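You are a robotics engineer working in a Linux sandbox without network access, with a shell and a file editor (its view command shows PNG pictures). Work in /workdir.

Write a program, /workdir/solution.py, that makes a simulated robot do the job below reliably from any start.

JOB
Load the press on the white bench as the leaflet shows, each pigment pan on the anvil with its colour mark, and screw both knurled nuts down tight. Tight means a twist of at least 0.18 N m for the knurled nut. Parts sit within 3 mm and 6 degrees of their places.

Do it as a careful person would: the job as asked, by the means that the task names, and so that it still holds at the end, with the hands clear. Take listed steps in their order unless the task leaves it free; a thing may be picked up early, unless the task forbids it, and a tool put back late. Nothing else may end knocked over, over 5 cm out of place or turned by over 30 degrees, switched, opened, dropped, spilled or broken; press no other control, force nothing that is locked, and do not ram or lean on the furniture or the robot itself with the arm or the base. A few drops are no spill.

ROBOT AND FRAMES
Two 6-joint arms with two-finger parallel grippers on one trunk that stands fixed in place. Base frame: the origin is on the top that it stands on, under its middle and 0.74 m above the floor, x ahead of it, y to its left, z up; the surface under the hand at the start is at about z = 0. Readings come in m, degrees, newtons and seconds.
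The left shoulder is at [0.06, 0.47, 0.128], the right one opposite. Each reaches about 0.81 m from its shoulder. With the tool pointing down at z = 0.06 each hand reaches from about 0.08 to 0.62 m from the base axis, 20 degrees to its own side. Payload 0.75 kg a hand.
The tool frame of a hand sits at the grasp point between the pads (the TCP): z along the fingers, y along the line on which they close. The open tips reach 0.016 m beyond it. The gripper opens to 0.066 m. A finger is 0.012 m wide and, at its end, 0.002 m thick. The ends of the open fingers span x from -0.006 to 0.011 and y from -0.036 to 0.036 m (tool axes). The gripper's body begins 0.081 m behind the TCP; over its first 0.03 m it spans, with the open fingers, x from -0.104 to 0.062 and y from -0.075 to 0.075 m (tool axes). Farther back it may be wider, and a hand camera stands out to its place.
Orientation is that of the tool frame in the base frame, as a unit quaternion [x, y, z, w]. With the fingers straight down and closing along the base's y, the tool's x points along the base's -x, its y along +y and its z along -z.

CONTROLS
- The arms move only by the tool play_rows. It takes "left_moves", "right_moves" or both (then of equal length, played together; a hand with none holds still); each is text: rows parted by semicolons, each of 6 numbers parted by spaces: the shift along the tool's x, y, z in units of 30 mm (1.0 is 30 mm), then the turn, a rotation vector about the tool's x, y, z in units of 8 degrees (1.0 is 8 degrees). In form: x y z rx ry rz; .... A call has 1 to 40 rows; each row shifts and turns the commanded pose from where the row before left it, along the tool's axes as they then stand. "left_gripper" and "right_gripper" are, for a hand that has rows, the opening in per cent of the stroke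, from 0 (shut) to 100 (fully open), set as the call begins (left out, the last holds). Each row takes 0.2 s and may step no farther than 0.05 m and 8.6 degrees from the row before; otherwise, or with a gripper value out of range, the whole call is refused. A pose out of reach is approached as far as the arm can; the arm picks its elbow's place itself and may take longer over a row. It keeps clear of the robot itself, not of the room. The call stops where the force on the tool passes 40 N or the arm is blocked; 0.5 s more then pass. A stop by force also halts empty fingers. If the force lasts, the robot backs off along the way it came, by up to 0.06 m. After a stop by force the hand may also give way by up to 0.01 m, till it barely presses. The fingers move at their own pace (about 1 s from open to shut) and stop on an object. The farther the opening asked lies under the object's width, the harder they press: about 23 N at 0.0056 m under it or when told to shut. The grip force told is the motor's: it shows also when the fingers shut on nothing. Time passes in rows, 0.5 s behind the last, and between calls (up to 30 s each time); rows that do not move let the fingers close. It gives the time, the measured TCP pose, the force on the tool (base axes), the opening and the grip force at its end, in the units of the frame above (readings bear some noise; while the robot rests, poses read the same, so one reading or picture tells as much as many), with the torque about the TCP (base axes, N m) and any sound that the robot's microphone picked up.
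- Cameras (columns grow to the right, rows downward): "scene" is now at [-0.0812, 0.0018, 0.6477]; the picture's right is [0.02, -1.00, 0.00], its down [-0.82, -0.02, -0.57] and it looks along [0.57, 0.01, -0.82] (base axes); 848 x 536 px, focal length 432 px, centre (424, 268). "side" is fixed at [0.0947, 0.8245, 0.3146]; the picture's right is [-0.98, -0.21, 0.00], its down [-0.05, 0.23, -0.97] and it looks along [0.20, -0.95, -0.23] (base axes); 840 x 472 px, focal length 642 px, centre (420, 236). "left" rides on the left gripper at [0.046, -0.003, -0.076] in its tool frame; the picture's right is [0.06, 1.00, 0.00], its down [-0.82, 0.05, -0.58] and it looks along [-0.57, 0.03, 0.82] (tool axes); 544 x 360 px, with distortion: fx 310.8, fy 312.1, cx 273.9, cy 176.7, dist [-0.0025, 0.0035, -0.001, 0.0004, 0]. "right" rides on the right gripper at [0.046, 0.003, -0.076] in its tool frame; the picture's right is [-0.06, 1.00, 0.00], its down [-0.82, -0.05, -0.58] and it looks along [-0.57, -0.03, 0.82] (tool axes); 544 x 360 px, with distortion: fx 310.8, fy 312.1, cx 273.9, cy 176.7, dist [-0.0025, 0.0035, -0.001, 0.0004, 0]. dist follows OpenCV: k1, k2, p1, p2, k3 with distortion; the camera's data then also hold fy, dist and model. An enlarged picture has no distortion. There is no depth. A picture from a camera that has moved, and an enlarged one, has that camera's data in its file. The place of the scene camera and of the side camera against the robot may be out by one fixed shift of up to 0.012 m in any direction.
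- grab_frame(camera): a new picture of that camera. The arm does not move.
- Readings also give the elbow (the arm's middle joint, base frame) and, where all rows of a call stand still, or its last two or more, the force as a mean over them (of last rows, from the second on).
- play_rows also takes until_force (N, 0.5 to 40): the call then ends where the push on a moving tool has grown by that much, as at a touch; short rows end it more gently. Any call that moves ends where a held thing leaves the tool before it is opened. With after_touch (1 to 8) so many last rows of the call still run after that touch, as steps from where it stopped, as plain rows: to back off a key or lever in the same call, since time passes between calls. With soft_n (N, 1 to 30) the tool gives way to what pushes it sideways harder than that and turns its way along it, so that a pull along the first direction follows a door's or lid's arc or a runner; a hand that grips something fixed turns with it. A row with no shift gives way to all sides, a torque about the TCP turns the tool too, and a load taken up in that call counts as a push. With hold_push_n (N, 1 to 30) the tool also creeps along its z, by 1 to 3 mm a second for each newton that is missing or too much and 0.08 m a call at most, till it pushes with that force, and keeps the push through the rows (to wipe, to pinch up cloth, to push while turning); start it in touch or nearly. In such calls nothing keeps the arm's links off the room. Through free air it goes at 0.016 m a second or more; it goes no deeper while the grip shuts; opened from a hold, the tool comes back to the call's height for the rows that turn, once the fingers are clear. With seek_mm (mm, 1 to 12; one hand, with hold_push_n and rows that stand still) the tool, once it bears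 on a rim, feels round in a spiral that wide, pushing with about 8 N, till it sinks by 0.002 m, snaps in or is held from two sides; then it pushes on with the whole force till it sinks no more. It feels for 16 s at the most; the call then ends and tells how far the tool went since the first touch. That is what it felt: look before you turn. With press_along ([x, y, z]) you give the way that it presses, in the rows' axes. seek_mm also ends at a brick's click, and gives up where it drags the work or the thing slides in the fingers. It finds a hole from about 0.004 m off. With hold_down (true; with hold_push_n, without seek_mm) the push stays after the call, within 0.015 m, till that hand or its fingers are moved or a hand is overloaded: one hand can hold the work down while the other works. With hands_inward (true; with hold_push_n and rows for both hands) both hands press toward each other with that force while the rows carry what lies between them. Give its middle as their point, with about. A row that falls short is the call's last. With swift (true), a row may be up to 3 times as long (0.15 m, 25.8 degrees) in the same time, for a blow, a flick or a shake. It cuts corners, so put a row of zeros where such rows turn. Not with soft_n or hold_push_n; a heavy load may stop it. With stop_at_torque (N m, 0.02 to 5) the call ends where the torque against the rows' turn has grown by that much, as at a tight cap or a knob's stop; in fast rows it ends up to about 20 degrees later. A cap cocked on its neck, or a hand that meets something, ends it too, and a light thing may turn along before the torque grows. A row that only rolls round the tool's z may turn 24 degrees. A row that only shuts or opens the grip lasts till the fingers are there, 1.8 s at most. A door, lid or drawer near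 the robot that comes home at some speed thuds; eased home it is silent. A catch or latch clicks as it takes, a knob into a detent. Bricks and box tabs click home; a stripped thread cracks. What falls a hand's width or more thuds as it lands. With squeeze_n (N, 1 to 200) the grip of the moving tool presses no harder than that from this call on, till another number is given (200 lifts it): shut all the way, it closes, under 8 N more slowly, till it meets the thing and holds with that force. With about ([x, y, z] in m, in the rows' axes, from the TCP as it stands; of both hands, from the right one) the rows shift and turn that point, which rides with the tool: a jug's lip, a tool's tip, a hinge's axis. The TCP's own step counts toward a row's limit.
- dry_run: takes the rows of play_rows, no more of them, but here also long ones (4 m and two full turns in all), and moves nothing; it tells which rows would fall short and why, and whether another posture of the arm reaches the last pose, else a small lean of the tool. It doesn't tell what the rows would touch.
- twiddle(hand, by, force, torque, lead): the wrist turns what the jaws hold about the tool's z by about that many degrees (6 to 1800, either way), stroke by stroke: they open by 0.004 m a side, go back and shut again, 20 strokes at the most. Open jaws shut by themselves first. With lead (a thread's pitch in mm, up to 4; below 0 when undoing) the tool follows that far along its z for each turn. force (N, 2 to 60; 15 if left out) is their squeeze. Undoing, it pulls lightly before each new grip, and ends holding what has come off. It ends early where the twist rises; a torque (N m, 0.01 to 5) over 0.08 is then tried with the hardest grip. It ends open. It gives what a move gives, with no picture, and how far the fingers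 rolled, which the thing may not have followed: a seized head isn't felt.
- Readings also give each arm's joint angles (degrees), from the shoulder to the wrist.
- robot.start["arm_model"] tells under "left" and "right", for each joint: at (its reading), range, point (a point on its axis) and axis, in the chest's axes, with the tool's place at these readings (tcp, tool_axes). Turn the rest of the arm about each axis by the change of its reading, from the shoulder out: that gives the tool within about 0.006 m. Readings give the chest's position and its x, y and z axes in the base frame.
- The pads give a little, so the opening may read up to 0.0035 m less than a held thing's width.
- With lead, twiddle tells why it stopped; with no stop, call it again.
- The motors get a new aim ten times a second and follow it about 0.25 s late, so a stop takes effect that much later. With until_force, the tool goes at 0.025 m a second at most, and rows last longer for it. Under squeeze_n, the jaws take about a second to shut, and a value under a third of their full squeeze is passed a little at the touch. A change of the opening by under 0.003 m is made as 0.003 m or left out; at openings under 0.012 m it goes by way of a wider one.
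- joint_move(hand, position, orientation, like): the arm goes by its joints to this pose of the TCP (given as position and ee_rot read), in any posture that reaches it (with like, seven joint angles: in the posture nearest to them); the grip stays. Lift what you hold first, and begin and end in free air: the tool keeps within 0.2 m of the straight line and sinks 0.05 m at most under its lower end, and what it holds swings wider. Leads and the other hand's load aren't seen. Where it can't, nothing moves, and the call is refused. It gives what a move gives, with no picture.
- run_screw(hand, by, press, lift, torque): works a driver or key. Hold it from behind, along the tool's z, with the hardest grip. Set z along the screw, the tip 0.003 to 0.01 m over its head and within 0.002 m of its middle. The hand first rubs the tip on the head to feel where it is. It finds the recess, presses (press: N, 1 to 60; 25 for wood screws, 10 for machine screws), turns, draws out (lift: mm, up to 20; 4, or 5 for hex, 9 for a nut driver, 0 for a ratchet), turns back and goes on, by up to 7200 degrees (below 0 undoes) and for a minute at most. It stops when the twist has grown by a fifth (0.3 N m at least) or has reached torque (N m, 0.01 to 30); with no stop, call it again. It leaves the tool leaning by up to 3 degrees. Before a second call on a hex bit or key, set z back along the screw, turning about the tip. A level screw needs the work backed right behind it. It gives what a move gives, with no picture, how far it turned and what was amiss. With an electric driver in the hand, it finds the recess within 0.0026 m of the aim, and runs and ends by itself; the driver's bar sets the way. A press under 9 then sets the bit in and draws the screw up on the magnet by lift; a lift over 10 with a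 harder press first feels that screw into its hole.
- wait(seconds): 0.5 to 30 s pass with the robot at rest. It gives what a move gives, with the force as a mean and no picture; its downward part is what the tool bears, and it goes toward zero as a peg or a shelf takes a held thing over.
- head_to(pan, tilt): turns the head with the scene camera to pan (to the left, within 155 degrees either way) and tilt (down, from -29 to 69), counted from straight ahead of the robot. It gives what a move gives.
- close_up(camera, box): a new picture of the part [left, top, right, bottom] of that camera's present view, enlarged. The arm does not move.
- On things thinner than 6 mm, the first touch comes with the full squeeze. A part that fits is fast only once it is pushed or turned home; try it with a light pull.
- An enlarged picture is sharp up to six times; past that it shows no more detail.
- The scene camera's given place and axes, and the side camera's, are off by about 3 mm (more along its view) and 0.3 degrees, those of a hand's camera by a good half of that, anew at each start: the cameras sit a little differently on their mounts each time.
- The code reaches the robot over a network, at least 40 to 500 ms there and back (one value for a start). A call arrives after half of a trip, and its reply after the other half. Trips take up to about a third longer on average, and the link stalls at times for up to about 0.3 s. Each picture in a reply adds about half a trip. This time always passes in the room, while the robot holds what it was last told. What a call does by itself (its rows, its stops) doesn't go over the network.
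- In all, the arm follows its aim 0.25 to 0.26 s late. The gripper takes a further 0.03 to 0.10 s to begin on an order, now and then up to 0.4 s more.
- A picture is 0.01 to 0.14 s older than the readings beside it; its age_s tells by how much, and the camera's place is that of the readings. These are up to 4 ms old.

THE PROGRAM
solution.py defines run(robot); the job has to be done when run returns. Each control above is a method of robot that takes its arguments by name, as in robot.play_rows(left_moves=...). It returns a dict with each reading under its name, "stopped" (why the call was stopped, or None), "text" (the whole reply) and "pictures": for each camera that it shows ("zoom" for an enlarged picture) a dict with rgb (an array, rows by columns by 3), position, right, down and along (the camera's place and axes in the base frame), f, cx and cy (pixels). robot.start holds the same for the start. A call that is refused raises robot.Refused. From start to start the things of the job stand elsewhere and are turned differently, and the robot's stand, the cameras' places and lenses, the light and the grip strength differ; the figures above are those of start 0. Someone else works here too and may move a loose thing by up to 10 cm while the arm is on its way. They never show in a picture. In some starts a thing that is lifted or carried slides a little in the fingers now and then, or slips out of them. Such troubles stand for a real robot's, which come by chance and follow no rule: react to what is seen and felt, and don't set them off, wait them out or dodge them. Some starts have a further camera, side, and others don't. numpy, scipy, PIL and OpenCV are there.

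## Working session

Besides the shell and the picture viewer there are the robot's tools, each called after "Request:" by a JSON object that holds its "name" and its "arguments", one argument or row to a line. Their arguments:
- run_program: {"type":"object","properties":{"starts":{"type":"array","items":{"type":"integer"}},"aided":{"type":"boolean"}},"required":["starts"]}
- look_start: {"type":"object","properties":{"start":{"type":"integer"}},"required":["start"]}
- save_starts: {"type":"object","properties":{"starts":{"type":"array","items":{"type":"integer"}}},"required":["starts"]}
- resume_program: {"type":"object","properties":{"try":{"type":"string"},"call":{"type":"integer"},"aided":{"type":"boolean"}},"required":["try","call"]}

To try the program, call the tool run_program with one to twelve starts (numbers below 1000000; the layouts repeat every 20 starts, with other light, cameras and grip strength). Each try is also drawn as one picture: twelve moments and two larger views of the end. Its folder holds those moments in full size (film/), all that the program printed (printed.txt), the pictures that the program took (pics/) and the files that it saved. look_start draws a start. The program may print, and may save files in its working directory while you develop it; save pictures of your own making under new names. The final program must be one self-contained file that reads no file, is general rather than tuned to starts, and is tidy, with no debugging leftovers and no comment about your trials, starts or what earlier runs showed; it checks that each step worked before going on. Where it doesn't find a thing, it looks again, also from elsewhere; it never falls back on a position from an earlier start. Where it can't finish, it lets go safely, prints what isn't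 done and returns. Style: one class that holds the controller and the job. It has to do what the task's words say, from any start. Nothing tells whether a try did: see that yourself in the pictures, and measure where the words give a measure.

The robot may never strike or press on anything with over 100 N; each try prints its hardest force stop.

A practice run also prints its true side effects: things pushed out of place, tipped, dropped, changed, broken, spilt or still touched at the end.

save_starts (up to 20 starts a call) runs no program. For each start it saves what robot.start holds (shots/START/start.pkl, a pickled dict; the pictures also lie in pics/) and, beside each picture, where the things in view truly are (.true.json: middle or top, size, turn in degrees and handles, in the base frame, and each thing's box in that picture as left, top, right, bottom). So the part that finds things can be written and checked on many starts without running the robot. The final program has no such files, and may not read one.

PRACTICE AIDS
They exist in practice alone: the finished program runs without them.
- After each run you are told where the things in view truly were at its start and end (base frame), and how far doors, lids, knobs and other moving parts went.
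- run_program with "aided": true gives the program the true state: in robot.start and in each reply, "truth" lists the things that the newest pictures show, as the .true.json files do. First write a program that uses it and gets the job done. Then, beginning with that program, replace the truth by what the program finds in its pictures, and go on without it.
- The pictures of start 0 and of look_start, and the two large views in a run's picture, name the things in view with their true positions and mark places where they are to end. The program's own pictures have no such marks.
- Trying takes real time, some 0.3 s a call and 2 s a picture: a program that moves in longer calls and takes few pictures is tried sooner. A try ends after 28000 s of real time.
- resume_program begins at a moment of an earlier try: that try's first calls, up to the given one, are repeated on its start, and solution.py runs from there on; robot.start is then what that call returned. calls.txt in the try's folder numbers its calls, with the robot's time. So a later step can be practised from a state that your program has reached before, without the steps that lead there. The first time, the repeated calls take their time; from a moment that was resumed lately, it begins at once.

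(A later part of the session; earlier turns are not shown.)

```bash
cd /workdir; ls dev runs | head -100; wc -l dev/p*.py; cat dev/build.sh
```

```text
dev:
an1.py
an2.py
an3.py
an4.py
an5.py
base.py
build.sh
cal.py
debug.py
dv.py
e1.py
e2.py
e3.py
e4.py
e5.py
e6.py
ed.py
errs.py
g1.py
g2.py
g3.py
kin.py
mont.py
offline.py
p1_geom.py
p2_shapes.py
p3_vision.py
p4_hand.py
p5_class.py
p9_run.py
plot.py
res.sh
rp.py
sm.py
t1.py
t2.py
t3.py
t4.py
t5.py
t6.py
truth.py
vis0.py

runs:
002_start0
003_start0
004_start0
005_start5
005_start6
006_start5
007_start5
008_start0
008_start1
008_start11
008_start16
008_start18
008_start3
008_start8
009_start5
010_start5
011_start5
012_start5
013_start5
014_start5
015_start6
016_start5
017_start5
018_start5
019_start5
020_start5
021_start5
022_start5
023_start0
023_start6
024_start0
025_start0
025_start6
   83 dev/p1_geom.py
  195 dev/p2_shapes.py
  239 dev/p3_vision.py
  117 dev/p4_hand.py
  912 dev/p5_class.py
    4 dev/p9_run.py
   16 dev/plot.py
 1566 total
#!/bin/sh
# build.sh final | debug [extra.py]
cd /workdir/dev
if [ "$1" = final ]; then cat p[0-9]_*.py > ../solution.py; else cat p[0-9]_*.py debug.py $2 > ../solution.py; fi
python3 -m py_compile ../solution.py && rm -rf ../__pycache__
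```

```bash
cd /workdir; dev/build.sh debug; cat dev/p5_class.py | sed -n 1,470p
```

```text
# ---------------------------------------------------------------- the job

def part(name, width, grip, foot, entry, release, seat, slack, leeway, shade, face):
    """Heights: of the finger ends on the part, then of its foot as supplied, on entering, when let go and seated."""
    return Record(name=name, width=width, grip=grip, foot=foot, entry=entry, release=release, seat=seat,
                  slack=slack, leeway=leeway, shade=shade, face=face)


def disc(z, radii):
    return np.vstack([ring(0, z, radius, 12)[:, :3] for radius in radii])


def corners(half, low, high):
    return [(x, y, z) for x in (-half, half) for y in (-half, half) for z in (low, high)]


def strip(z):
    return np.array([(x, y, z) for x in (-66, -30, -20, 20, 30, 66) for y in (-7, 0, 7)])


PARTS = {
    "press": part("press", 72, 0, 0, 0, 0, 0, 0, 0, "dark", strip(BASE_TOP) + (0, 25, 0)),
    "plate": part("guide plate", 36, 1.0, 13, 92, 48, 48, 0.5, 3.0, "tinted", strip(6)),
    "bar": part("pressure bar", 24, 2.0, 13, 92, 66, 66, 0.5, 3.0, "light", strip(10)),
    "collar": part("collar", 38, 13.0, 4, 26, 14, 14, 0.7, 3.0, "light", disc(22, (17,))),
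    "pan": part("pan", 26, 1.0, 13, 22, 22, 22, 0.5, 2.1, "tinted", disc(4, (3, 6, 9))),
    "plunger": part("plunger", 12, 13.0, 4, 36, 33, 33, 0.6, 2.9, "brass", disc(8, (0, 5, 9))),
    "tile": part("tile", 25, 3.8, 10, 36, 33, 26, 0.7, 3.8, "light", disc(7, (3, 6, 9))),
    "nut": part("knurled nut", 28.5, 5.0, 4, 92, 84, 84, 0.45, 3.6, "dark", disc(15, (7, 9, 11))),
}
STEPS = ([(kind, x) for kind in ("pan", "collar", "tile", "plunger") for x in ANVILS]
         + [("plate", 0.0), ("bar", 0.0)] + [(kind, x) for x in POSTS for kind in ("nut", "tighten")]
         + [("tighten", POSTS[0])])
SURVEY_STRIPS = ((60, 500), (-220, 240), (-520, -80))
TRUNK = shape([ring(0, 0, 1, 1)], [], [solid(0, 0, 60, 60), solid(0, 0, 700, 35)], 700, 60)
SPARE_OPENING, TRAY_FLOOR = 11.0, 4.0
OFFSETS = ((0, 0), (0, 0), (0, 1), (0, -1), (1, 0), (-1, 0))
# What a match must have: score and visible edges at least, surprise at most.
EXPECTED, INCIDENTAL = (0.42, 20, 55), (0.6, 50, 16)
NUT_SEAT, PITCH, TIGHT = 76.0, 1.25, 0.38


class Setback(Exception):
    """A step did not work out."""


class Lost(Setback):
    """A thing is not where it was."""

    def __init__(self, thing):
        super().__init__(f"the {thing.part.name} is not in sight")
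        self.thing = thing


class PressLoader:
    """Keeps one joint estimate of the hands, cameras and things, and works through the leaflet with it."""

    def __init__(self, robot):
        self.robot = robot
        self.frames, self.covariance = [], np.zeros((0, 0))
        self.things, self.press, self.marks, self.steps = [], None, {}, list(STEPS)
        self.shapes, self.nut_heights = dict(SHAPES), dict.fromkeys(POSTS, PARTS["nut"].seat)
        self.arms = [self.new_arm(name) for name in ("left", "right")]
        picture = robot.start["pictures"]["scene"]
        stated = make_view(picture).pose
        self.head = self.new_frame(stated, None, spread(7, 7, 0.35, 0.35), reading=stated)
        self.bench, self.heading, self.surveys, self.insertions = None, None, 0, 0

    def new_arm(self, name):
        start = self.robot.start
        reading = self.reading(start, name)
        arm = self.new_frame(reading, None, spread(5, 5, 2.5, 2.5), name=name, reading=reading, command=reading,
                             anchors=[], bias=np.zeros(6), opening=start[name + "_grip_width"] * 1000,
                             links=arm_links(start["arm_model"][name], np.array(start["chest position"]) * 1000),
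                             held=None, parked=False, rising=False)
        mount = inv(reading) @ make_view(start["pictures"][name]).pose
        arm.camera = self.new_frame(mount, arm, spread(2, 2, 0.3, 0.3))
        return arm

    # ------------------------------------------------------------ the estimate

    def new_frame(self, pose, parent, covariance, **more):
        frame = Record(pose=pose, parent=parent, cells=slice(len(self.covariance), len(self.covariance) + 6), **more)
        self.frames.append(frame)
        self.covariance = np.pad(self.covariance, (0, 6))
        self.loosen(frame, covariance)
        return frame

    def loosen(self, frame, covariance):
        self.covariance[frame.cells, frame.cells] += covariance

    def attach(self, frame, parent, pose, covariance):
        """Makes a frame ride on a parent from now on; the covariance is given in the frame's own axes."""
        frame.parent, frame.pose = parent, pose
        self.covariance[frame.cells], self.covariance[:, frame.cells] = 0, 0
        axes = np.kron(np.eye(2), pose[:3, :3])
        self.loosen(frame, axes @ covariance @ axes.T)

    def equate(self, frame, source):
        """Gives a frame the pose and the very same error as another one."""
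        frame.pose, frame.reading = source.pose, source.reading
        self.covariance[frame.cells] = self.covariance[source.cells]
        self.covariance[:, frame.cells] = self.covariance[:, source.cells]

    def recall(self, arm):
        """An arm's error goes with its posture, so it is much as it was for the nearest earlier picture."""
        def apart(anchor):
            gone = twist_between(anchor.reading, reading)
            return 0.012 * norm(gone[:3]) + 0.025 * np.degrees(norm(gone[3:]))

        reading, anchor = arm.reading, None
        if arm.anchors:
            anchor = min(arm.anchors, key=apart)
            self.equate(arm, anchor)
            self.follow(arm, reading)
            shift = min(0.15 + apart(anchor), 3)
            self.loosen(arm, spread(shift, 0.7 * shift, 0.29 * shift, 0.2 * shift))
        if anchor is None or apart(anchor) > 0.4:
            anchor = self.new_frame(arm.pose, None, 0)
            arm.anchors.append(anchor)
        self.equate(anchor, arm)

    def where(self, frame):
        return np.eye(4) if frame is None else self.where(frame.parent) @ frame.pose

    def relation(self, camera, frame):
        """The frame as the camera should see it, with that pose's derivative and covariance."""
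        pose = self.where(frame)
        slope = np.zeros((6, len(self.covariance)))
        for link, sign in ((frame, 1), (camera, -1)):
            while link is not None:
                axes = pose[:3, :3].T @ self.where(link.parent)[:3, :3]
                lever = (inv(pose) @ self.where(link))[:3, 3]
                slope[:, link.cells] += sign * np.block([[axes, np.cross(lever, axes.T).T], [0 * axes, axes]])
                link = link.parent
        return inv(self.where(camera)) @ pose, slope, slope @ self.covariance @ slope.T

    def covers(self, camera, thing):
        """The other things that may hide some of this one, as the camera sees them."""
        back = inv(self.where(camera))
        centre = (back @ self.where(thing))[:3, 3]
        found = []
        for other in self.things:
            pose = back @ self.where(other)
            apart = norm(np.cross(pose[:3, 3], centre)) / norm(centre)
            if other is not thing and apart < other.body.radius + other.body.height + thing.body.radius + 20:
                found.append((other.body, pose))
        return found

    def observe(self, camera, view, frame, body, covers=(), demands=EXPECTED):
        """Matches a shape in a picture; a good match corrects the whole estimate."""
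        guess, slope, covariance = self.relation(camera, frame)
        covariance += doubt(view, body, guess)
        found = fit(view, body, guess, covariance, covers)
        if found.score < demands[0] or found.seen < demands[1] or found.surprise > demands[2]:
            return False
        gain = self.covariance @ slope.T @ inv(covariance)
        change = gain @ step_of(inv(guess) @ found.pose)
        self.covariance -= gain @ (covariance - inv(inv(covariance) + found.information)) @ gain.T
        self.covariance = (self.covariance + self.covariance.T) / 2
        for each in self.frames:
            each.pose = moved(each.pose, change[each.cells])
        return True

    def sees(self, camera, view, thing, demands=EXPECTED):
        return self.observe(camera, view, thing, thing.body, self.covers(camera, thing), demands)

    @staticmethod
    def follow(frame, reading):
        """Carries a frame along with its reading, whose error is taken to stay as it was."""
        frame.pose = rigid(frame.pose[:3, :3] @ frame.reading[:3, :3].T @ reading[:3, :3],
                           frame.pose[:3, 3] + reading[:3, 3] - frame.reading[:3, 3])
        frame.reading = reading

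    # ------------------------------------------------------------ moving

    @staticmethod
    def reading(reply, name):
        return rigid(Rotation.from_quat(reply[name + "_ee_rot"]).as_matrix(), np.array(reply[name + "_position"]) * 1000)

    def note(self, reply):
        for arm in self.arms:
            self.follow(arm, self.reading(reply, arm.name))
            arm.opening = reply[arm.name + "_grip_width"] * 1000
            arm.twist = -np.dot(reply[arm.name + "_ft_torque"], arm.reading[:3, 2])
        return reply

    @staticmethod
    def as_read(arm, pose):
        """What the arm would read with its hand truly at that pose."""
        return rigid(arm.reading[:3, :3] @ arm.pose[:3, :3].T @ pose[:3, :3],
                     pose[:3, 3] + arm.reading[:3, 3] - arm.pose[:3, 3])

    def play(self, arm, commands, opening=None, **options):
        """Plays commanded poses as rows; tells whether all of them ran."""
        poses = [arm.command]
        for command in commands:
            poses += straight(poses[-1], command, 45)
        rows = [step_of(inv(a) @ b) / np.repeat([30, np.radians(8)], 3) for a, b in zip(poses, poses[1:])]
        if opening is not None:
            options[arm.name + "_gripper"] = float(np.clip(100 * opening / FULL_OPENING, 0, 100))
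        arm.parked = False
        for first in range(0, len(rows), 40):
            options[arm.name + "_moves"] = ";".join(" ".join(f"{v:.5f}" for v in row) for row in rows[first:first + 40])
            reply = self.note(self.robot.play_rows(**options))
            if reply["stopped"] or any("out of reach" in key for key in reply):
                arm.command, arm.bias = arm.reading, np.zeros(6)
                return False
        arm.command = poses[-1]
        return True

    def move(self, arm, poses, opening=None, **options):
        """Takes the hand through true poses; tells whether it got through."""
        return self.play(arm, self.commands_for(arm, poses + poses[-1:]), opening, **options)

    def commands_for(self, arm, poses):
        commands, last = [], arm.pose
        for pose in poses:
            climb = pose[2, 3] - last[2, 3]
            if abs(climb) > 0.9 and (climb > 0) != arm.rising:
                arm.rising = climb > 0
                commands.append(led(arm.links, self.aim(arm, last), UP if arm.rising else DOWN))
            commands.append(led(arm.links, self.aim(arm, pose), UP if arm.rising else DOWN))
            last = pose
        return commands

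    def aim(self, arm, pose):
        return moved(within_reach(arm.links, self.as_read(arm, pose), LEAST_BEND), arm.bias)

    def approach(self, arm, goal, lift=12.0):
        """Comes to a pose from above, so that the joints' friction acts alike each time."""
        height = arm.pose[2, 3] - goal[2, 3]
        poses = [raised(goal, h) for h in np.arange(height, lift + 5, -12)]
        if norm(arm.pose[:2, 3] - goal[:2, 3]) > 6:
            top = raised(arm.pose, max(0, lift - height))
            poses = [top] + straight(top, raised(goal, max(height, lift)), 15) + poses
        commands, aim = self.commands_for(arm, poses), self.aim(arm, goal)
        commands += [led(arm.links, aim, UP, lift)] * 2
        commands += [led(arm.links, aim, DOWN, share * lift) for share in (0.95, 0.65, 0.4, 0.2, 0.08, 0, 0)]
        arm.rising = False
        self.play(arm, commands)

    def set_grip(self, arm, opening):
        self.play(arm, [arm.command] * 3, opening)

    def comfortable(self, arm, pose):
        read = self.as_read(arm, pose)
        return shifted(pose, (within_reach(arm.links, read, EASY_BEND - 3) - read)[:3, 3])

    def route(self, arm, goal):
        """Up, across and down, high enough to clear the press where it lies near the way."""
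        start, floor = arm.pose, 70.0
        hang = TIP_Z + (arm.held.part.grip + 3 if arm.held else 0)
        if self.press is None:
            floor = 150.0
        else:
            way = np.linspace(start[:3, 3], goal[:3, 3], 30) * (1, 1, 0)
            nearest = distance_to(apply(inv(self.press.pose), way), self.press.body.solids).min()
            if nearest < (125 if arm.held and not arm.held.body.round else 90):
                floor = POST_TOP + (28 if ("bar", 0.0) in self.steps else 40)
        level = max(start[2, 3], goal[2, 3], floor + hang)
        first, last = raised(start, level - start[2, 3]), raised(goal, level - goal[2, 3])
        stride = 22 if arm.held else 35
        poses = (straight(start, first, 15) + [first] + swung(arm.links, first, last, stride) + [last]
                 + straight(last, goal, 15))
        return [self.comfortable(arm, pose) for pose in poses]

    def travel(self, arm, goal, opening=None):
        for _ in range(4):
            arm.command, arm.bias = moved(arm.command, -0.3 * arm.bias), np.zeros(6)
            arrived = self.move(arm, self.route(arm, goal), opening)
            self.check_hold(arm)
            if arrived:
                return
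        raise Setback(f"the {arm.name} arm is stopped on its way")

    def park(self, arm):
        if not arm.parked:
            side = np.sign(arm.links.shoulder[1])
            grip = inv(arm.held.pose) if arm.held else holding(0, 0)
            self.travel(arm, standing(260, 390 * side, 225, -0.38 * side) @ grip)
            arm.parked = True

    def park_others(self, arm):
        for other in self.arms:
            if other is not arm:
                self.park(other)

    @staticmethod
    def miss(arm, goal):
        """What the finger ends lack to their goal, as a twist."""
        tip = rigid(None, (TIP_MIDDLE, 0, TIP_Z))
        return twist_between(arm.pose @ tip, goal @ tip)

    def correct(self, arm, goal, gains):
        arm.bias += gains * twist_between(arm.pose, goal)
        arm.bias = np.clip(arm.bias, *np.outer((-1, 1), (15, 15, 15, 0.08, 0.08, 0.08)))

    def settle(self, arm, goal, sideways, upward, yaw=2.0, tries=10):
        """Approaches a pose again and again, each time allowing for the last miss."""
        stuck = 0
        for attempt in range(tries):
            self.approach(arm, goal)
            self.check_hold(arm)
            miss = self.miss(arm, goal)
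            worst = max(norm(miss[:2]) / sideways, abs(miss[2]) / upward,
                        np.degrees(norm(miss[3:5])) / 1.2, np.degrees(abs(miss[5])) / yaw)
            if worst < 1 + 0.15 * max(0, attempt - 4):
                return
            stuck = stuck + 1 if miss[2] < -max(upward, 1.5) else 0
            if stuck > 2:
                raise Setback(f"the {arm.name} hand is held up")
            self.correct(arm, goal, max(0.9 - 0.25 * attempt, 0.35))
        if worst > 2.5:
            raise Setback(f"the {arm.name} hand does not come to its place")

    def lower(self, arm, goal, stride, push=6.0):
        """Goes down to a pose in short steps until it is there or held up; gives the height that is left."""
        level = height = -self.miss(arm, goal)[2]
        while height > 0.4 and height - level < (2.5 if height < 1.5 else push):
            self.correct(arm, raised(goal, height), 0.4 * np.array([1, 1, 0, 1, 1, 1]))
            step = min(stride, max(height, 1.0))
            level -= step
            if not self.move(arm, [raised(goal, level + step / 2), raised(goal, level)]):
                return -self.miss(arm, goal)[2]
            height = -self.miss(arm, goal)[2]
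        return height

    def rise(self, arm, height, opening=None):
        top = raised(arm.pose, height)
        self.move(arm, [self.comfortable(arm, pose) for pose in straight(arm.pose, top, 8)], opening)

    # ------------------------------------------------------------ looking

    def enlarged(self, name, wide, camera, points):
        """A close-up of the part of the present view that holds these points."""
        pixels = project(wide, apply(inv(self.where(camera)), points))
        low, high = np.clip(pixels.min(0), 0, wide.size - 40), np.clip(pixels.max(0), 40, wide.size)
        box = [int(v) for v in np.r_[low, np.maximum(high, low + 40)]]
        return make_view(self.robot.close_up(camera=name, box=box)["pictures"]["zoom"])

    def photograph(self, arm, points=None):
        self.recall(arm)
        if points is not None:
            return self.enlarged(arm.name, arm.wide, arm.camera, points)
        arm.wide = make_view(self.robot.grab_frame(camera=arm.name)["pictures"][arm.name])
        return arm.wide

    def hand_view(self, arm, points=None):
        view = self.photograph(arm, points)
        mask_fingers(view, inv(arm.camera.pose), arm.opening)
        return view

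    def find_fingers(self, arm):
        """Finds how the camera sits on the hand, from the dark fingers against the brightest of several backgrounds."""
        start, brightest = arm.pose, 0
        for count, turn in enumerate((0, 40, -40, 80, -80)):
            self.travel(arm, standing(*start[:3, 3], np.radians(turn)) @ rigid(start[:3, :3]))
            picture = self.robot.grab_frame(camera=arm.name)["pictures"][arm.name]
            brightest = np.maximum(brightest, picture["rgb"])
            view, fingers = make_view(dict(picture, rgb=brightest)), fingers_shape(arm.opening)
            if count > 1 and self.observe(arm.camera, view, arm, fingers, (), (1.0 - 0.1 * count, 50, 60)):
                return
        raise Setback(f"the {arm.name} camera does not show its fingers")

    def close_view(self, arm, thing):
        """An enlarged picture of a round thing, or else a whole one."""
        if not thing.body.round:
            return self.hand_view(arm)
        return self.hand_view(arm, apply(self.where(thing), corners(thing.body.radius + 7, 0, thing.body.height)))

    def look(self, arm, thing):
        """Measures a thing and the things around it from the hand's camera."""
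        view = self.hand_view(arm)
        if not self.sees(arm.camera, view, thing):
            self.loosen(thing, spread(6, 2, 0, 3))
            self.loosen(arm, spread(1.5, 1.5, 0.7, 0.7))
            if not self.sees(arm.camera, view, thing) and not self.sees(arm.camera, self.close_view(arm, thing), thing):
                raise Lost(thing)
        self.look_around(arm, view, thing)

    def look_around(self, arm, view, thing):
        eye = self.where(arm.camera)[:3, 3]
        for other in sorted(self.things, key=lambda t: norm(self.where(t)[:3, 3] - eye))[:8]:
            if other is not thing and other.parent is None:
                self.sees(arm.camera, view, other, INCIDENTAL)

    def look_closely(self, arm, thing):
        if not self.sees(arm.camera, self.close_view(arm, thing), thing):
            self.look(arm, thing)

    def measure_held(self, arm):
        """Measures how the thing sits in the fingers, in which it may have slid; tells whether that worked."""
        view = self.close_view(arm, arm.held)
        for shift, turn in ((0.5, 1.0), (3, 8)):
            self.loosen(arm.held, np.diag(np.r_[shift, 0.05, shift, np.radians([0.2, turn, 0.1])] ** 2))
            if self.sees(arm.camera, view, arm.held):
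                return True
        return False

    def check_hold(self, arm):
        thing = arm.held
        if thing and arm.opening < 0.3 * thing.part.width:
            self.let_go(arm)
            raise Lost(thing)

    def sightings(self, camera, view, kind):
        """Everything in a picture that looks like a part of this kind, as its score, pose and colour."""
        body, expected, eye = self.shapes[kind], PARTS[kind], self.where(camera)
        ray = eye[:3, :3] @ np.r_[(view.size / 2 - view.centre) / view.focal, 1]
        middle = eye[:3, 3] - ray * eye[2, 3] / ray[2]
        turns = (0,) if body.round else np.radians(np.arange(0, 360 if kind == "press" else 180, 2.5))
        white = np.percentile(view.rgb.reshape(-1, 3), 85, axis=0)
        found = []
        for _, pose in search(view, body, inv(eye) @ standing(middle[0], middle[1], expected.foot), 290, turns,
                              7 if body.round else 2):
            for _ in range(2):
                match = refine(view, body, pose, pose, spread(3, 5, 1, 3))
                pose = match.pose
            colour, mottle = colour_at(view, pose, expected.face)
            whole = match.seen / shown(body, level_edges(body, inv(pose)[:3, 3]), pose, ())[:, 10].sum()
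            suits = body is not SHAPES[kind] or expected.shade in shades(colour / white, mottle)
            if match.score > 0.45 and whole > 0.7 and suits:
                ray = (eye @ pose)[:3, 3] - eye[:3, 3]
                place = eye[:3, 3] + ray * (expected.foot - eye[2, 3]) / ray[2]
                found.append(Record(score=match.score * min(whole, 1), pose=standing(*place, yaw_of(eye @ pose)),
                                    colour=colour / white, view=view, camera=camera))
        return found

    def viewpoints(self):
        """Sets of pictures of the bench: first from the head, then from each hand."""
        for arm in self.arms:
            self.park(arm)
        for pan, tilt in ((0, 58), (8, 63)):
            self.note(self.robot.head_to(pan=pan, tilt=tilt))
            wide = make_view(self.robot.grab_frame(camera="scene")["pictures"]["scene"])
            self.follow(self.head, wide.pose)
            self.bench = Record(view=wide, eye=self.head.pose)
            yield [(self.head, self.enlarged("scene", wide, self.head, [(x, y, 10) for x in (90, 520) for y in ys]))
                   for ys in SURVEY_STRIPS]
        for arm in [arm for arm in self.arms if not arm.held]:
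            side = np.sign(arm.links.shoulder[1])
            for x, y in ((230, 330), (230, 150), (120, 230), (200, 20)):
                self.travel(arm, standing(x, y * side, 190, -0.3 * side) @ holding(0, -10), FULL_OPENING)
                yield [(arm.camera, self.hand_view(arm))]
            self.park(arm)

    def is_taken(self, kind, pose):
        """Whether a known thing already stands there."""
        points = apply(pose, [(0, 0, 0)] if SHAPES[kind].round else [(x, 0, 0) for x in (-70, 0, 70)])
        for thing in self.things:
            local = apply(inv(self.where(thing)), points)
            local[:, 2] = thing.body.solids[0].low + 1
            if distance_to(local, thing.body.solids).max() < 3:
                return True
        return False

    def survey(self, needed):
        """Finds the press and all parts that are not known; a part of the needed kind must be among them."""
        self.surveys += 1
        for pictures in self.viewpoints():
            for kind in filter(self.lacking, PARTS):
                found = [each for camera, view in pictures for each in self.sightings(camera, view, kind)]
                for each in sorted(found, key=lambda s: -s.score):
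                    if self.lacking(kind) and not self.is_taken(kind, each.pose):
                        self.adopt(kind, each)
            if not any(self.lacking(kind) for kind in PARTS):
                return
```

```bash
cd /workdir; cat dev/p5_class.py | sed -n 471,920p
```

```text
        for kind in filter(self.lacking, ("press", needed)):
            if kind == "pan" or all(thing.kind != kind for thing in self.things):
                raise Setback(f"a {PARTS[kind].name} is not to be found")

    def lacking(self, kind):
        wanted = 1 if kind == "press" else sum(step[0] == kind for step in self.steps)
        return kind in PARTS and wanted > sum(thing.kind == kind for thing in self.things)

    def new_thing(self, kind, pose, parent, covariance):
        return self.new_frame(pose, parent, covariance, kind=kind, body=self.shapes[kind], part=PARTS[kind], levels=())

    def adopt(self, kind, sighting):
        thing = self.new_thing(kind, sighting.pose, None, spread(10, 0.2, 0.1, 3))
        thing.hue = hue_of(sighting.colour)
        self.things.append(thing)
        self.sees(sighting.camera, sighting.view, thing)
        if kind == "press":
            self.adopt_press(thing, sighting)
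            return
        self.loosen(thing, spread(0.5, 1.2, 0.4, 0))
        if self.surveys > 1:
            around = ring(0, 0, thing.part.width / 2 + 12, 12)[(2, 3, 8, 9), :3]
            on_bench = self.bareness(apply(thing.pose, around)) > 0.6
            thing.levels = (0.0,) if on_bench else (TRAY_FLOOR, thing.part.foot)
            ray = thing.pose[:3, 3] - self.where(sighting.camera)[:3, 3]
            ray = np.r_[ray / ray[2], 0, 0, 0]
            thing.pose = moved(thing.pose, ray * (np.mean(thing.levels) - thing.pose[2, 3]))
            self.loosen(thing, np.outer(ray, ray) * (np.ptp(thing.levels) / 2 + 1) ** 2 + spread(0, 0, 2, 0))

    def adopt_press(self, press, sighting):
        """Reads the colour marks at first sight; later the press is known not to have turned round."""
        self.press, view = press, sighting.view
        if self.heading is None:
            white = np.percentile(view.rgb.reshape(-1, 3), 85, axis=0)
            pose = inv(self.where(sighting.camera)) @ press.pose
            for x in ANVILS:
                points = [(x + dx, MARK_Y + dy, BASE_TOP) for dx in range(-10, 11, 4) for dy in (-2, 0, 2)]
                self.marks[x] = hue_of(colour_at(view, pose, points)[0] / white)
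        elif abs(wrapped(yaw_of(press.pose) - self.heading)) > np.pi / 2:
            press.pose = press.pose @ standing(yaw=np.pi)

    def forget(self, thing):
        self.things = [other for other in self.things if other is not thing]
        if thing is self.press:
            self.press, self.heading = None, yaw_of(thing.pose)

    # ------------------------------------------------------------ planning

    def clearance(self, tool, opening, ignored):
        points = apply(tool, hand_points(round(opening)))
        lowest, best = points[:, 2].min(), 40.0
        for body, pose in [(t.body, self.where(t)) for t in self.things if t is not ignored] + [(TRUNK, np.eye(4))]:
            solids = [s for s in body.solids if s.high + pose[2, 3] > lowest + 0.5]
            if solids and norm(pose[:2, 3] - tool[:2, 3]) < body.radius + 190:
                near = points[points[:, 2] < pose[2, 3] + body.height + best]
                best = distance_to(apply(inv(pose), near), solids).min(initial=best)
        return best

    def awkwardness(self, arm, tool, thing):
        """What speaks against holding a thing with the tool there."""
        read = self.as_read(arm, tool)
        bend, pitch, roll = posture(arm.links, read)
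        _, high_pitch, high_roll = posture(arm.links, within_reach(arm.links, raised(read, 150 - read[2, 3]), EASY_BEND))
        if (bend < LEAST_BEND + 3 or bend > 155 or pitch < 20 or max(pitch, high_pitch) > 122
                or max(abs(roll), abs(high_roll), abs(np.degrees(swivel(arm.links, tool)))) > 163):
            return np.inf
        opening = thing.part.width + SPARE_OPENING
        gap = min(self.clearance(self.comfortable(arm, raised(tool, h)) if h else tool, opening, thing)
                  for h in ((0, 35, 70) if bend < 50 else (0,)))
        return (max(0, 56 - bend) / 14) ** 2 + (abs(roll) / 220) ** 2 + (8 / gap) ** 2 if gap > 1.5 else np.inf

    def stance(self, arm, thing, place, grip):
        """The best of the poses in which the thing can be held at a place, as its cost and the thing's pose."""
        turns = np.arange(0, 2 * np.pi, np.pi / (12 if thing.body.round else 1))
        poses = [place @ standing(yaw=turn) for turn in turns]
        return min(((self.awkwardness(arm, pose @ grip, thing), pose) for pose in poses), key=lambda item: item[0])

    def carry_plan(self, thing, source, target, arms):
        """The best way for one hand to take a thing from one place to another."""
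        best = Record(cost=np.inf)
        height = thing.part.grip + (thing.kind == "pan" and thing.parent is not None)
        for lean in (0, 8, -8, 16, -16, 24, -24):
            for arm in arms:
                cost, grip = (lean / 14) ** 2 + 0.2 * (lean < 0), holding(height, lean)
                if cost < best.cost:
                    cost += self.stance(arm, thing, target, grip)[0]
                if cost < best.cost:
                    more, pose = self.stance(arm, thing, source, grip)
                    if cost + more < best.cost:
                        best = Record(cost=cost + more, arm=arm, grip=grip, turn=yaw_of(inv(source) @ pose))
        return best

    def bareness(self, points):
        """The share of these points at which the bench's own top shows."""
        view = self.bench.view
        white = np.percentile(view.rgb.reshape(-1, 3), 75, axis=0)
        rgb = lookup(view.rgb, project(view, apply(inv(self.bench.eye), points))[None])[0] / white
        return np.mean((rgb.min(1) > 0.4) & (rgb.max(1) < 1.22 * rgb.min(1)))

    def resting_places(self, thing):
        """Free places on the bench where one hand can leave a thing for the other, the roomiest first."""
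        half = (thing.body.radius + 12, thing.part.width / 2 + 20)
        outline_ = np.array([(x, y, 0) for x in np.linspace(-half[0], half[0], 15)
                             for y in np.linspace(-half[1], half[1], 5)])
        found = []
        for x in range(130, 300, 20):
            for y in range(-100, 101, 25):
                for yaw in (0,) if thing.body.round else np.radians((0, 45, 90, 135)):
                    place = standing(x, y, 0, yaw)
                    points = apply(place, outline_)
                    room = min(distance_to(apply(inv(self.where(t)), points + (0, 0, 12)), t.body.solids).min()
                               for t in self.things if t is not thing)
                    room = min(room, norm(points, axis=1).min() - 65)
                    if room > 10 and self.bareness(points) == 1:
                        found.append((min(room, 50) - 0.15 * (x + abs(y)), place))
        return [place for _, place in sorted(found, key=lambda item: -item[0])[:4]]

    def plan(self, thing, slot):
        """The next carry of a thing: to its place on the press, or to where the other hand takes it over."""
        source, target = self.where(thing), self.slot_pose(slot, thing.part.release)
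        best = self.carry_plan(thing, source, target, self.arms)
        best.rest = None
        lowest = best.cost - 3.5
        for place in self.resting_places(thing) if lowest > 0.8 else ():
            first = self.carry_plan(thing, source, place, self.arms)
            if first.cost < lowest:
                second = self.carry_plan(thing, place, target, self.arms)
                if first.cost + second.cost < lowest:
                    best, best.rest, lowest = first, place, first.cost + second.cost - 0.3
        if best.cost == np.inf:
            raise Setback(f"no hand can bring the {thing.part.name} to its place")
        return best

    def slot_pose(self, slot, height):
        return self.press.pose @ standing(slot, 0, height)

    # ------------------------------------------------------------ handling

    def pick(self, arm, thing, grip, turn):
        thing.pose = thing.pose @ standing(yaw=turn)
        opening = thing.part.width + SPARE_OPENING
        self.travel(arm, raised(self.where(thing) @ grip, 50 + thing.body.height - thing.part.grip), opening)
        self.loosen(thing, spread(2, 0.3, 0.1, 1))
        self.look(arm, thing)
        above = thing.body.height - thing.part.grip + 7 if thing.kind != "plunger" else 12
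        self.settle(arm, raised(self.where(thing) @ grip, above), 1.5, 2.0)
        self.look_closely(arm, thing)
        if thing.levels and tilt_of(thing.pose) < 6:
            level = min(thing.levels, key=lambda z: abs(z - thing.pose[2, 3]))
            self.attach(thing, None, standing(*thing.pose[:2, 3], level, yaw_of(thing.pose)), spread(2, 0.6, 0.3, 1))
            self.look_closely(arm, thing)
        if thing.parent is None:
            thing.origin, thing.levels = standing(*thing.pose[:3, 3], yaw_of(thing.pose)), ()
        self.settle(arm, self.where(thing) @ grip, 1.1, 0.6 if thing.kind in ("pan", "tile") else 1.1)
        self.set_grip(arm, 0)
        if not thing.part.width - 4.5 < arm.opening < thing.part.width + 2.5:
            self.set_grip(arm, max(opening, arm.opening + 6))
            raise Lost(thing)
        pose = inv(arm.pose) @ self.where(thing)
        pose[1, 3] = 0
        self.attach(thing, arm, pose, spread(0.6, 0.6, 1.0, 1.5))
        arm.held, thing.tries = thing, 0
        self.rise(arm, 35)
        self.check_hold(arm)

    def let_go(self, arm):
        thing, arm.held = arm.held, None
        self.attach(thing, None, self.where(thing), spread(1.5, 1.5, 2, 2))
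        self.set_grip(arm, thing.part.width + SPARE_OPENING)

    def hold_at(self, arm, place):
        """The tool's pose that puts the held thing at a place."""
        return place @ inv(arm.held.pose)

    def put_down(self, arm, place):
        thing = arm.held
        _, place = self.stance(arm, thing, place, inv(thing.pose))
        self.travel(arm, raised(self.hold_at(arm, place), 45))
        self.measure_held(arm)
        self.look_around(arm, self.hand_view(arm), thing)
        self.settle(arm, raised(self.hold_at(arm, place), 12), 2, 2)
        self.lower(arm, raised(self.hold_at(arm, place), -10), 2.5)
        self.let_go(arm)
        self.attach(thing, None, standing(*thing.pose[:2, 3], place[2, 3], yaw_of(thing.pose)), spread(3, 0.4, 0.2, 2))
        self.rise(arm, 45)
        self.look(arm, thing)

    def sight(self, arm, place):
        """Measures the press on the way to a slot, from where the held thing leaves it in view."""
        thing = arm.held
        aside = thing.part.width / 2 + 12
        if not thing.body.round:
            stops = [(0, 55, POST_TOP + 24), (0, aside, POST_TOP + 7), (0, -aside, POST_TOP + 7)]
        elif thing.kind == "nut":
            stops = [(*inv(place)[:2, 3], POST_TOP + 30), (17, 0, POST_TOP + 10)]
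        else:
            stops = [(0, 0, POST_TOP + 26), (0, 0, thing.part.entry + 32)]
        for stop in stops:
            goal = self.hold_at(arm, self.press.pose @ place @ standing(*stop))
            if stop is stops[0]:
                self.travel(arm, goal)
                self.measure_held(arm)
            else:
                self.settle(arm, self.comfortable(arm, goal), 3, 2.5)
            self.look(arm, self.press)
        if thing.kind == "nut":
            post = apply(self.press.pose @ place, corners(22, 60, POST_TOP))
            self.sees(arm.camera, self.hand_view(arm, post), self.press)

    def insert(self, arm, place):
        """Lowers the held thing into its slot; each new try aims a little differently."""
        thing = arm.held
        along, across = OFFSETS[self.insertions % len(OFFSETS)]
        self.insertions, thing.tries = self.insertions + 1, thing.tries + 1
        place = place @ standing(along, across, 0, 0 if thing.body.round else -0.009 * across)

        def goal(height):
            return self.hold_at(arm, self.press.pose @ raised(place, height))

        entry, yaw = thing.part.entry, 2.0 if thing.body.round else 0.25
        self.settle(arm, goal(entry + 4), 1.0, 1.2, 2 * yaw)
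        if not self.measure_held(arm):
            raise Setback(f"the {thing.part.name} cannot be made out in the fingers")
        if thing.body.round:
            self.look(arm, self.press)
        self.settle(arm, goal(entry + 2.5), thing.part.slack, 1.2, yaw)
        if not thing.body.round:
            before, left = thing.pose, self.lower(arm, goal(entry - 4.5), 2.5)
            if left > 2.5 or not self.measure_held(arm) or tilt_of(inv(before) @ thing.pose) > 1.5:
                raise Setback(f"the {thing.part.name} has not found both posts")
            self.lower(arm, goal(thing.part.release), 3.5, 11)
        elif self.lower(arm, goal(thing.part.release), 2.5) > 3.2:
            raise Setback(f"the {thing.part.name} does not go down")

    def is_seated(self, arm, thing, slot):
        """Looks at a part that has left the fingers over its slot."""
        seat = standing(slot, 0, thing.part.seat, yaw_of(inv(self.press.pose) @ self.where(thing)))
        self.loosen(self.press, spread(0.5, 0.01, 0.01, 0.3))
        for shift, tilt in ((1.5, 3), (4, 6)):
            self.attach(thing, self.press, seat, spread(shift, shift, tilt, 1))
            self.rise(arm, 25)
            self.look(arm, self.press)
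            if self.sees(arm.camera, self.close_view(arm, thing), thing):
                offset = thing.pose[:3, 3] - seat[:3, 3]
                return (norm(offset[:2]) < thing.part.leeway and abs(offset[2]) < 4.5
                        and tilt_of(thing.pose) < (12 if thing.kind == "tile" else 5))
        raise Lost(thing)

    def absorb(self, thing, slot):
        """A seated part counts as a piece of the press from now on."""
        self.forget(thing)
        if thing.kind not in ("tile", "nut"):
            self.shapes["press"] = self.press.body = joined(self.press.body, thing.body, slot, thing.part.seat)

    # ------------------------------------------------------------ screwing

    def stroke_plan(self, nut):
        """The hand, its grip and the headings for a stroke on a nut that is long and comfortable."""
        best, centre = Record(cost=np.inf), self.where(nut)[:3, 3]
        for lean, half, arm in product((0, 8, 16, 24), (140, 110, 80, 60, 45, 30), self.arms):
            yaws = bearing(arm.links, centre) + np.radians(np.linspace(half, -half, int(half / 3.6) + 2))
            cost, grip = (lean / 12) ** 2 + 130 / half, holding(5.5, lean)
            if cost < best.cost:
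                cost += max(self.awkwardness(arm, standing(*centre, yaw) @ grip, nut)
                            for yaw in np.linspace(yaws[0], yaws[-1], 7))
            if cost < best.cost:
                best = Record(cost=cost, arm=arm, grip=grip, yaws=yaws)
        if best.cost == np.inf:
            raise Setback("no hand can turn the nut")
        return best

    def on_nut(self, nut, plan, yaw):
        return standing(*self.where(nut)[:2, 3], self.press.pose[2, 3] + NUT_SEAT, yaw) @ plan.grip

    def sweep(self, arm, poses, **options):
        """Takes the hand through poses, leading each joint on its own way; tells whether it got through."""
        aims = [self.aim(arm, pose) for pose in poses]
        ways = np.clip(np.diff([joint_angles(arm.links, aim) for aim in aims], axis=0) / 0.12 - (0, 1, 0, 0), -1, 1)
        commands = [led(arm.links, aim, way) for aim, way in zip(aims, np.vstack([ways[0], ways]))]
        return self.play(arm, commands + commands[-1:], **options)

    def stroke(self, nut, plan, drag, firm):
        """Turns the nut once, freely or in small firm steps, and swings back; tells whether the nut resisted."""
        arm, first, span = plan.arm, plan.yaws[0], plan.yaws[0] - plan.yaws[-1]
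        yaws = first - np.radians(np.arange(0, 61, 3)) if firm else plan.yaws
        poses = [shifted(self.on_nut(nut, plan, yaw), (0, 0, -1.5) - drag * (first - yaw) / span) for yaw in yaws]
        self.settle(arm, self.on_nut(nut, plan, first), 1.3, 1.5, tries=5)
        self.set_grip(arm, 0)
        if abs(arm.opening - nut.part.width) > 5:
            self.set_grip(arm, nut.part.width + SPARE_OPENING)
            raise Setback("the fingers miss the nut")
        if firm:
            for step in zip(poses, poses[1:]):
                if not self.sweep(arm, step) or arm.twist > TIGHT:
                    break
            resisted = arm.twist > TIGHT
        else:
            resisted = not self.sweep(arm, poses, stop_at_torque=0.2) or arm.twist > 0.2
        went = swivel(arm.links, poses[0]) - swivel(arm.links, arm.pose)
        self.nut_heights[nut.slot] -= PITCH * went / (2 * np.pi)
        way_back = [self.on_nut(nut, plan, yaw) for yaw in np.linspace(first - went, first, int(abs(went) / 0.125) + 2)]
        self.move(arm, [arm.pose] * 4 + [raised(pose, 10) for pose in [arm.pose] + way_back], nut.part.width + SPARE_OPENING)
        return resisted

    def find_nut(self, arm, nut):
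        """Measures the nut, with which the hand may have drawn the press a little aside."""
        nut.pose[2, 3] = self.nut_height(nut.slot)
        view = self.close_view(arm, nut)
        for shift in (1.2, 4):
            self.loosen(self.press, spread(shift, 0.02, 0.01, 0.5 * shift))
            if self.sees(arm.camera, view, nut):
                return self.where(nut)[:3, 3]
        raise Lost(self.press)

    def nut_height(self, slot):
        return max(NUT_SEAT, self.nut_heights[slot])

    def tighten(self, slot):
        """Screws a nut down till it resists a firm stroke; tells whether it is then seen on the bar."""
        nut = self.new_thing("nut", standing(slot, 0, self.nut_height(slot)), self.press, spread(0.3, 0.7, 0.5, 1))
        nut.slot = slot
        plan = self.stroke_plan(nut)
        arm, drag, firm = plan.arm, np.zeros(3), self.nut_height(slot) < NUT_SEAT + 0.8
        self.park_others(arm)
        self.travel(arm, raised(self.on_nut(nut, plan, plan.yaws.mean()), 45), nut.part.width + SPARE_OPENING)
        self.look(arm, self.press)
        self.move(arm, swung(arm.links, arm.pose, raised(self.on_nut(nut, plan, plan.yaws[0]), 10), 15))
        home = place = self.find_nut(arm, nut)
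        for _ in range(int(20 * np.pi / np.ptp(plan.yaws)) + 6):
            resisted = self.stroke(nut, plan, drag, firm)
            before, place = place, self.find_nut(arm, nut)
            if firm and resisted:
                return self.is_down(arm, nut)
            firm, drag = resisted, np.clip(drag + 0.6 * (place - before) + 0.15 * (place - home), -6, 6) * (1, 1, 0)
        raise Setback("the nut turns without getting tight")

    def is_down(self, arm, nut):
        self.rise(arm, 25)
        self.look(arm, self.press)
        self.loosen(nut, spread(0.1, 4, 0.1, 1))
        if not self.sees(arm.camera, self.close_view(arm, nut), nut):
            return False
        down = nut.pose[2, 3] < NUT_SEAT + 3.5
        self.nut_heights[nut.slot] = NUT_SEAT if down else nut.pose[2, 3]
        return down

    # ------------------------------------------------------------ the leaflet

    def choose(self, kind):
        loose = [thing for thing in self.things if thing.kind == kind]
        if kind != "pan":
            return min(loose, key=lambda thing: norm(self.where(thing)[:2, 3] - self.press.pose[:2, 3]))
        marks = [self.marks[slot] for each, slot in self.steps if each == kind]
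        return min(permutations(loose), key=lambda pans: sum(wrapped(pan.hue - mark) ** 2
                                                             for pan, mark in zip(pans, marks)))[0]

    def place(self, arm, slot):
        """Brings the held part to its slot; tells whether it is then seen in its seat."""
        thing = arm.held
        cost, pose = self.stance(arm, thing, self.slot_pose(slot, thing.part.release), inv(thing.pose))
        if cost == np.inf or thing.tries >= 4:
            self.put_down(arm, thing.origin)
            return False
        place = standing(slot, 0, 0, yaw_of(inv(self.press.pose) @ pose))
        try:
            self.sight(arm, place)
            self.insert(arm, place)
            self.let_go(arm)
        except Lost as loss:
            if loss.thing is not thing or norm((inv(self.press.pose) @ thing.pose)[:2, 3] - (slot, 0)) > 10:
                raise
        if not self.is_seated(arm, thing, slot):
            return False
        self.absorb(thing, slot)
        return True

    def advance(self, kind, slot):
        """Takes a part to its place, or as far as one hand can; tells whether the step is done."""
        if self.lacking("press") or self.lacking(kind):
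            self.survey(kind)
        if kind == "tighten":
            return self.tighten(slot)
        arm = next((arm for arm in self.arms if arm.held), None)
        if arm is None:
            thing = self.choose(kind)
            plan = self.plan(thing, slot)
            arm = plan.arm
            self.park_others(arm)
            self.pick(arm, thing, plan.grip, plan.turn)
            if plan.rest is not None:
                self.put_down(arm, plan.rest)
                return False
        return self.place(arm, slot)

    def retreat(self, setback):
        """Lifts the hands clear, and allows for what they may have shifted."""
        for arm in self.arms:
            if not arm.parked:
                self.rise(arm, 30)
        if isinstance(setback, Lost):
            self.forget(setback.thing)
        elif self.press:
            self.loosen(self.press, spread(2, 0.02, 0.02, 1))

    def install(self, kind, slot):
        self.insertions, reason = 0, "it did not come right"
        for _ in range(9):
            try:
                if self.advance(kind, slot):
                    return
            except Setback as setback:
                reason = str(setback)
                self.retreat(setback)
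        raise Setback(reason)

    def prepare(self):
        for arm in self.arms:
            self.park(arm)
            self.find_fingers(arm)

    def withdraw(self):
        """Puts back what is still held and takes the hands away."""
        for arm in self.arms:
            for _ in range(3):
                try:
                    if arm.held:
                        self.put_down(arm, arm.held.origin)
                    self.park(arm)
                except Setback as setback:
                    self.retreat(setback)

    def work(self):
        try:
            self.prepare()
            while self.steps:
                self.install(*self.steps[0])
                self.steps.pop(0)
            print("The press is loaded and both nuts are tight.")
        except Setback as setback:
            left = [PARTS[kind].name if kind in PARTS else "tightening" for kind, _ in self.steps]
            print(f"Not finished ({setback}). Still to do:", ", ".join(left))
        self.withdraw()
```

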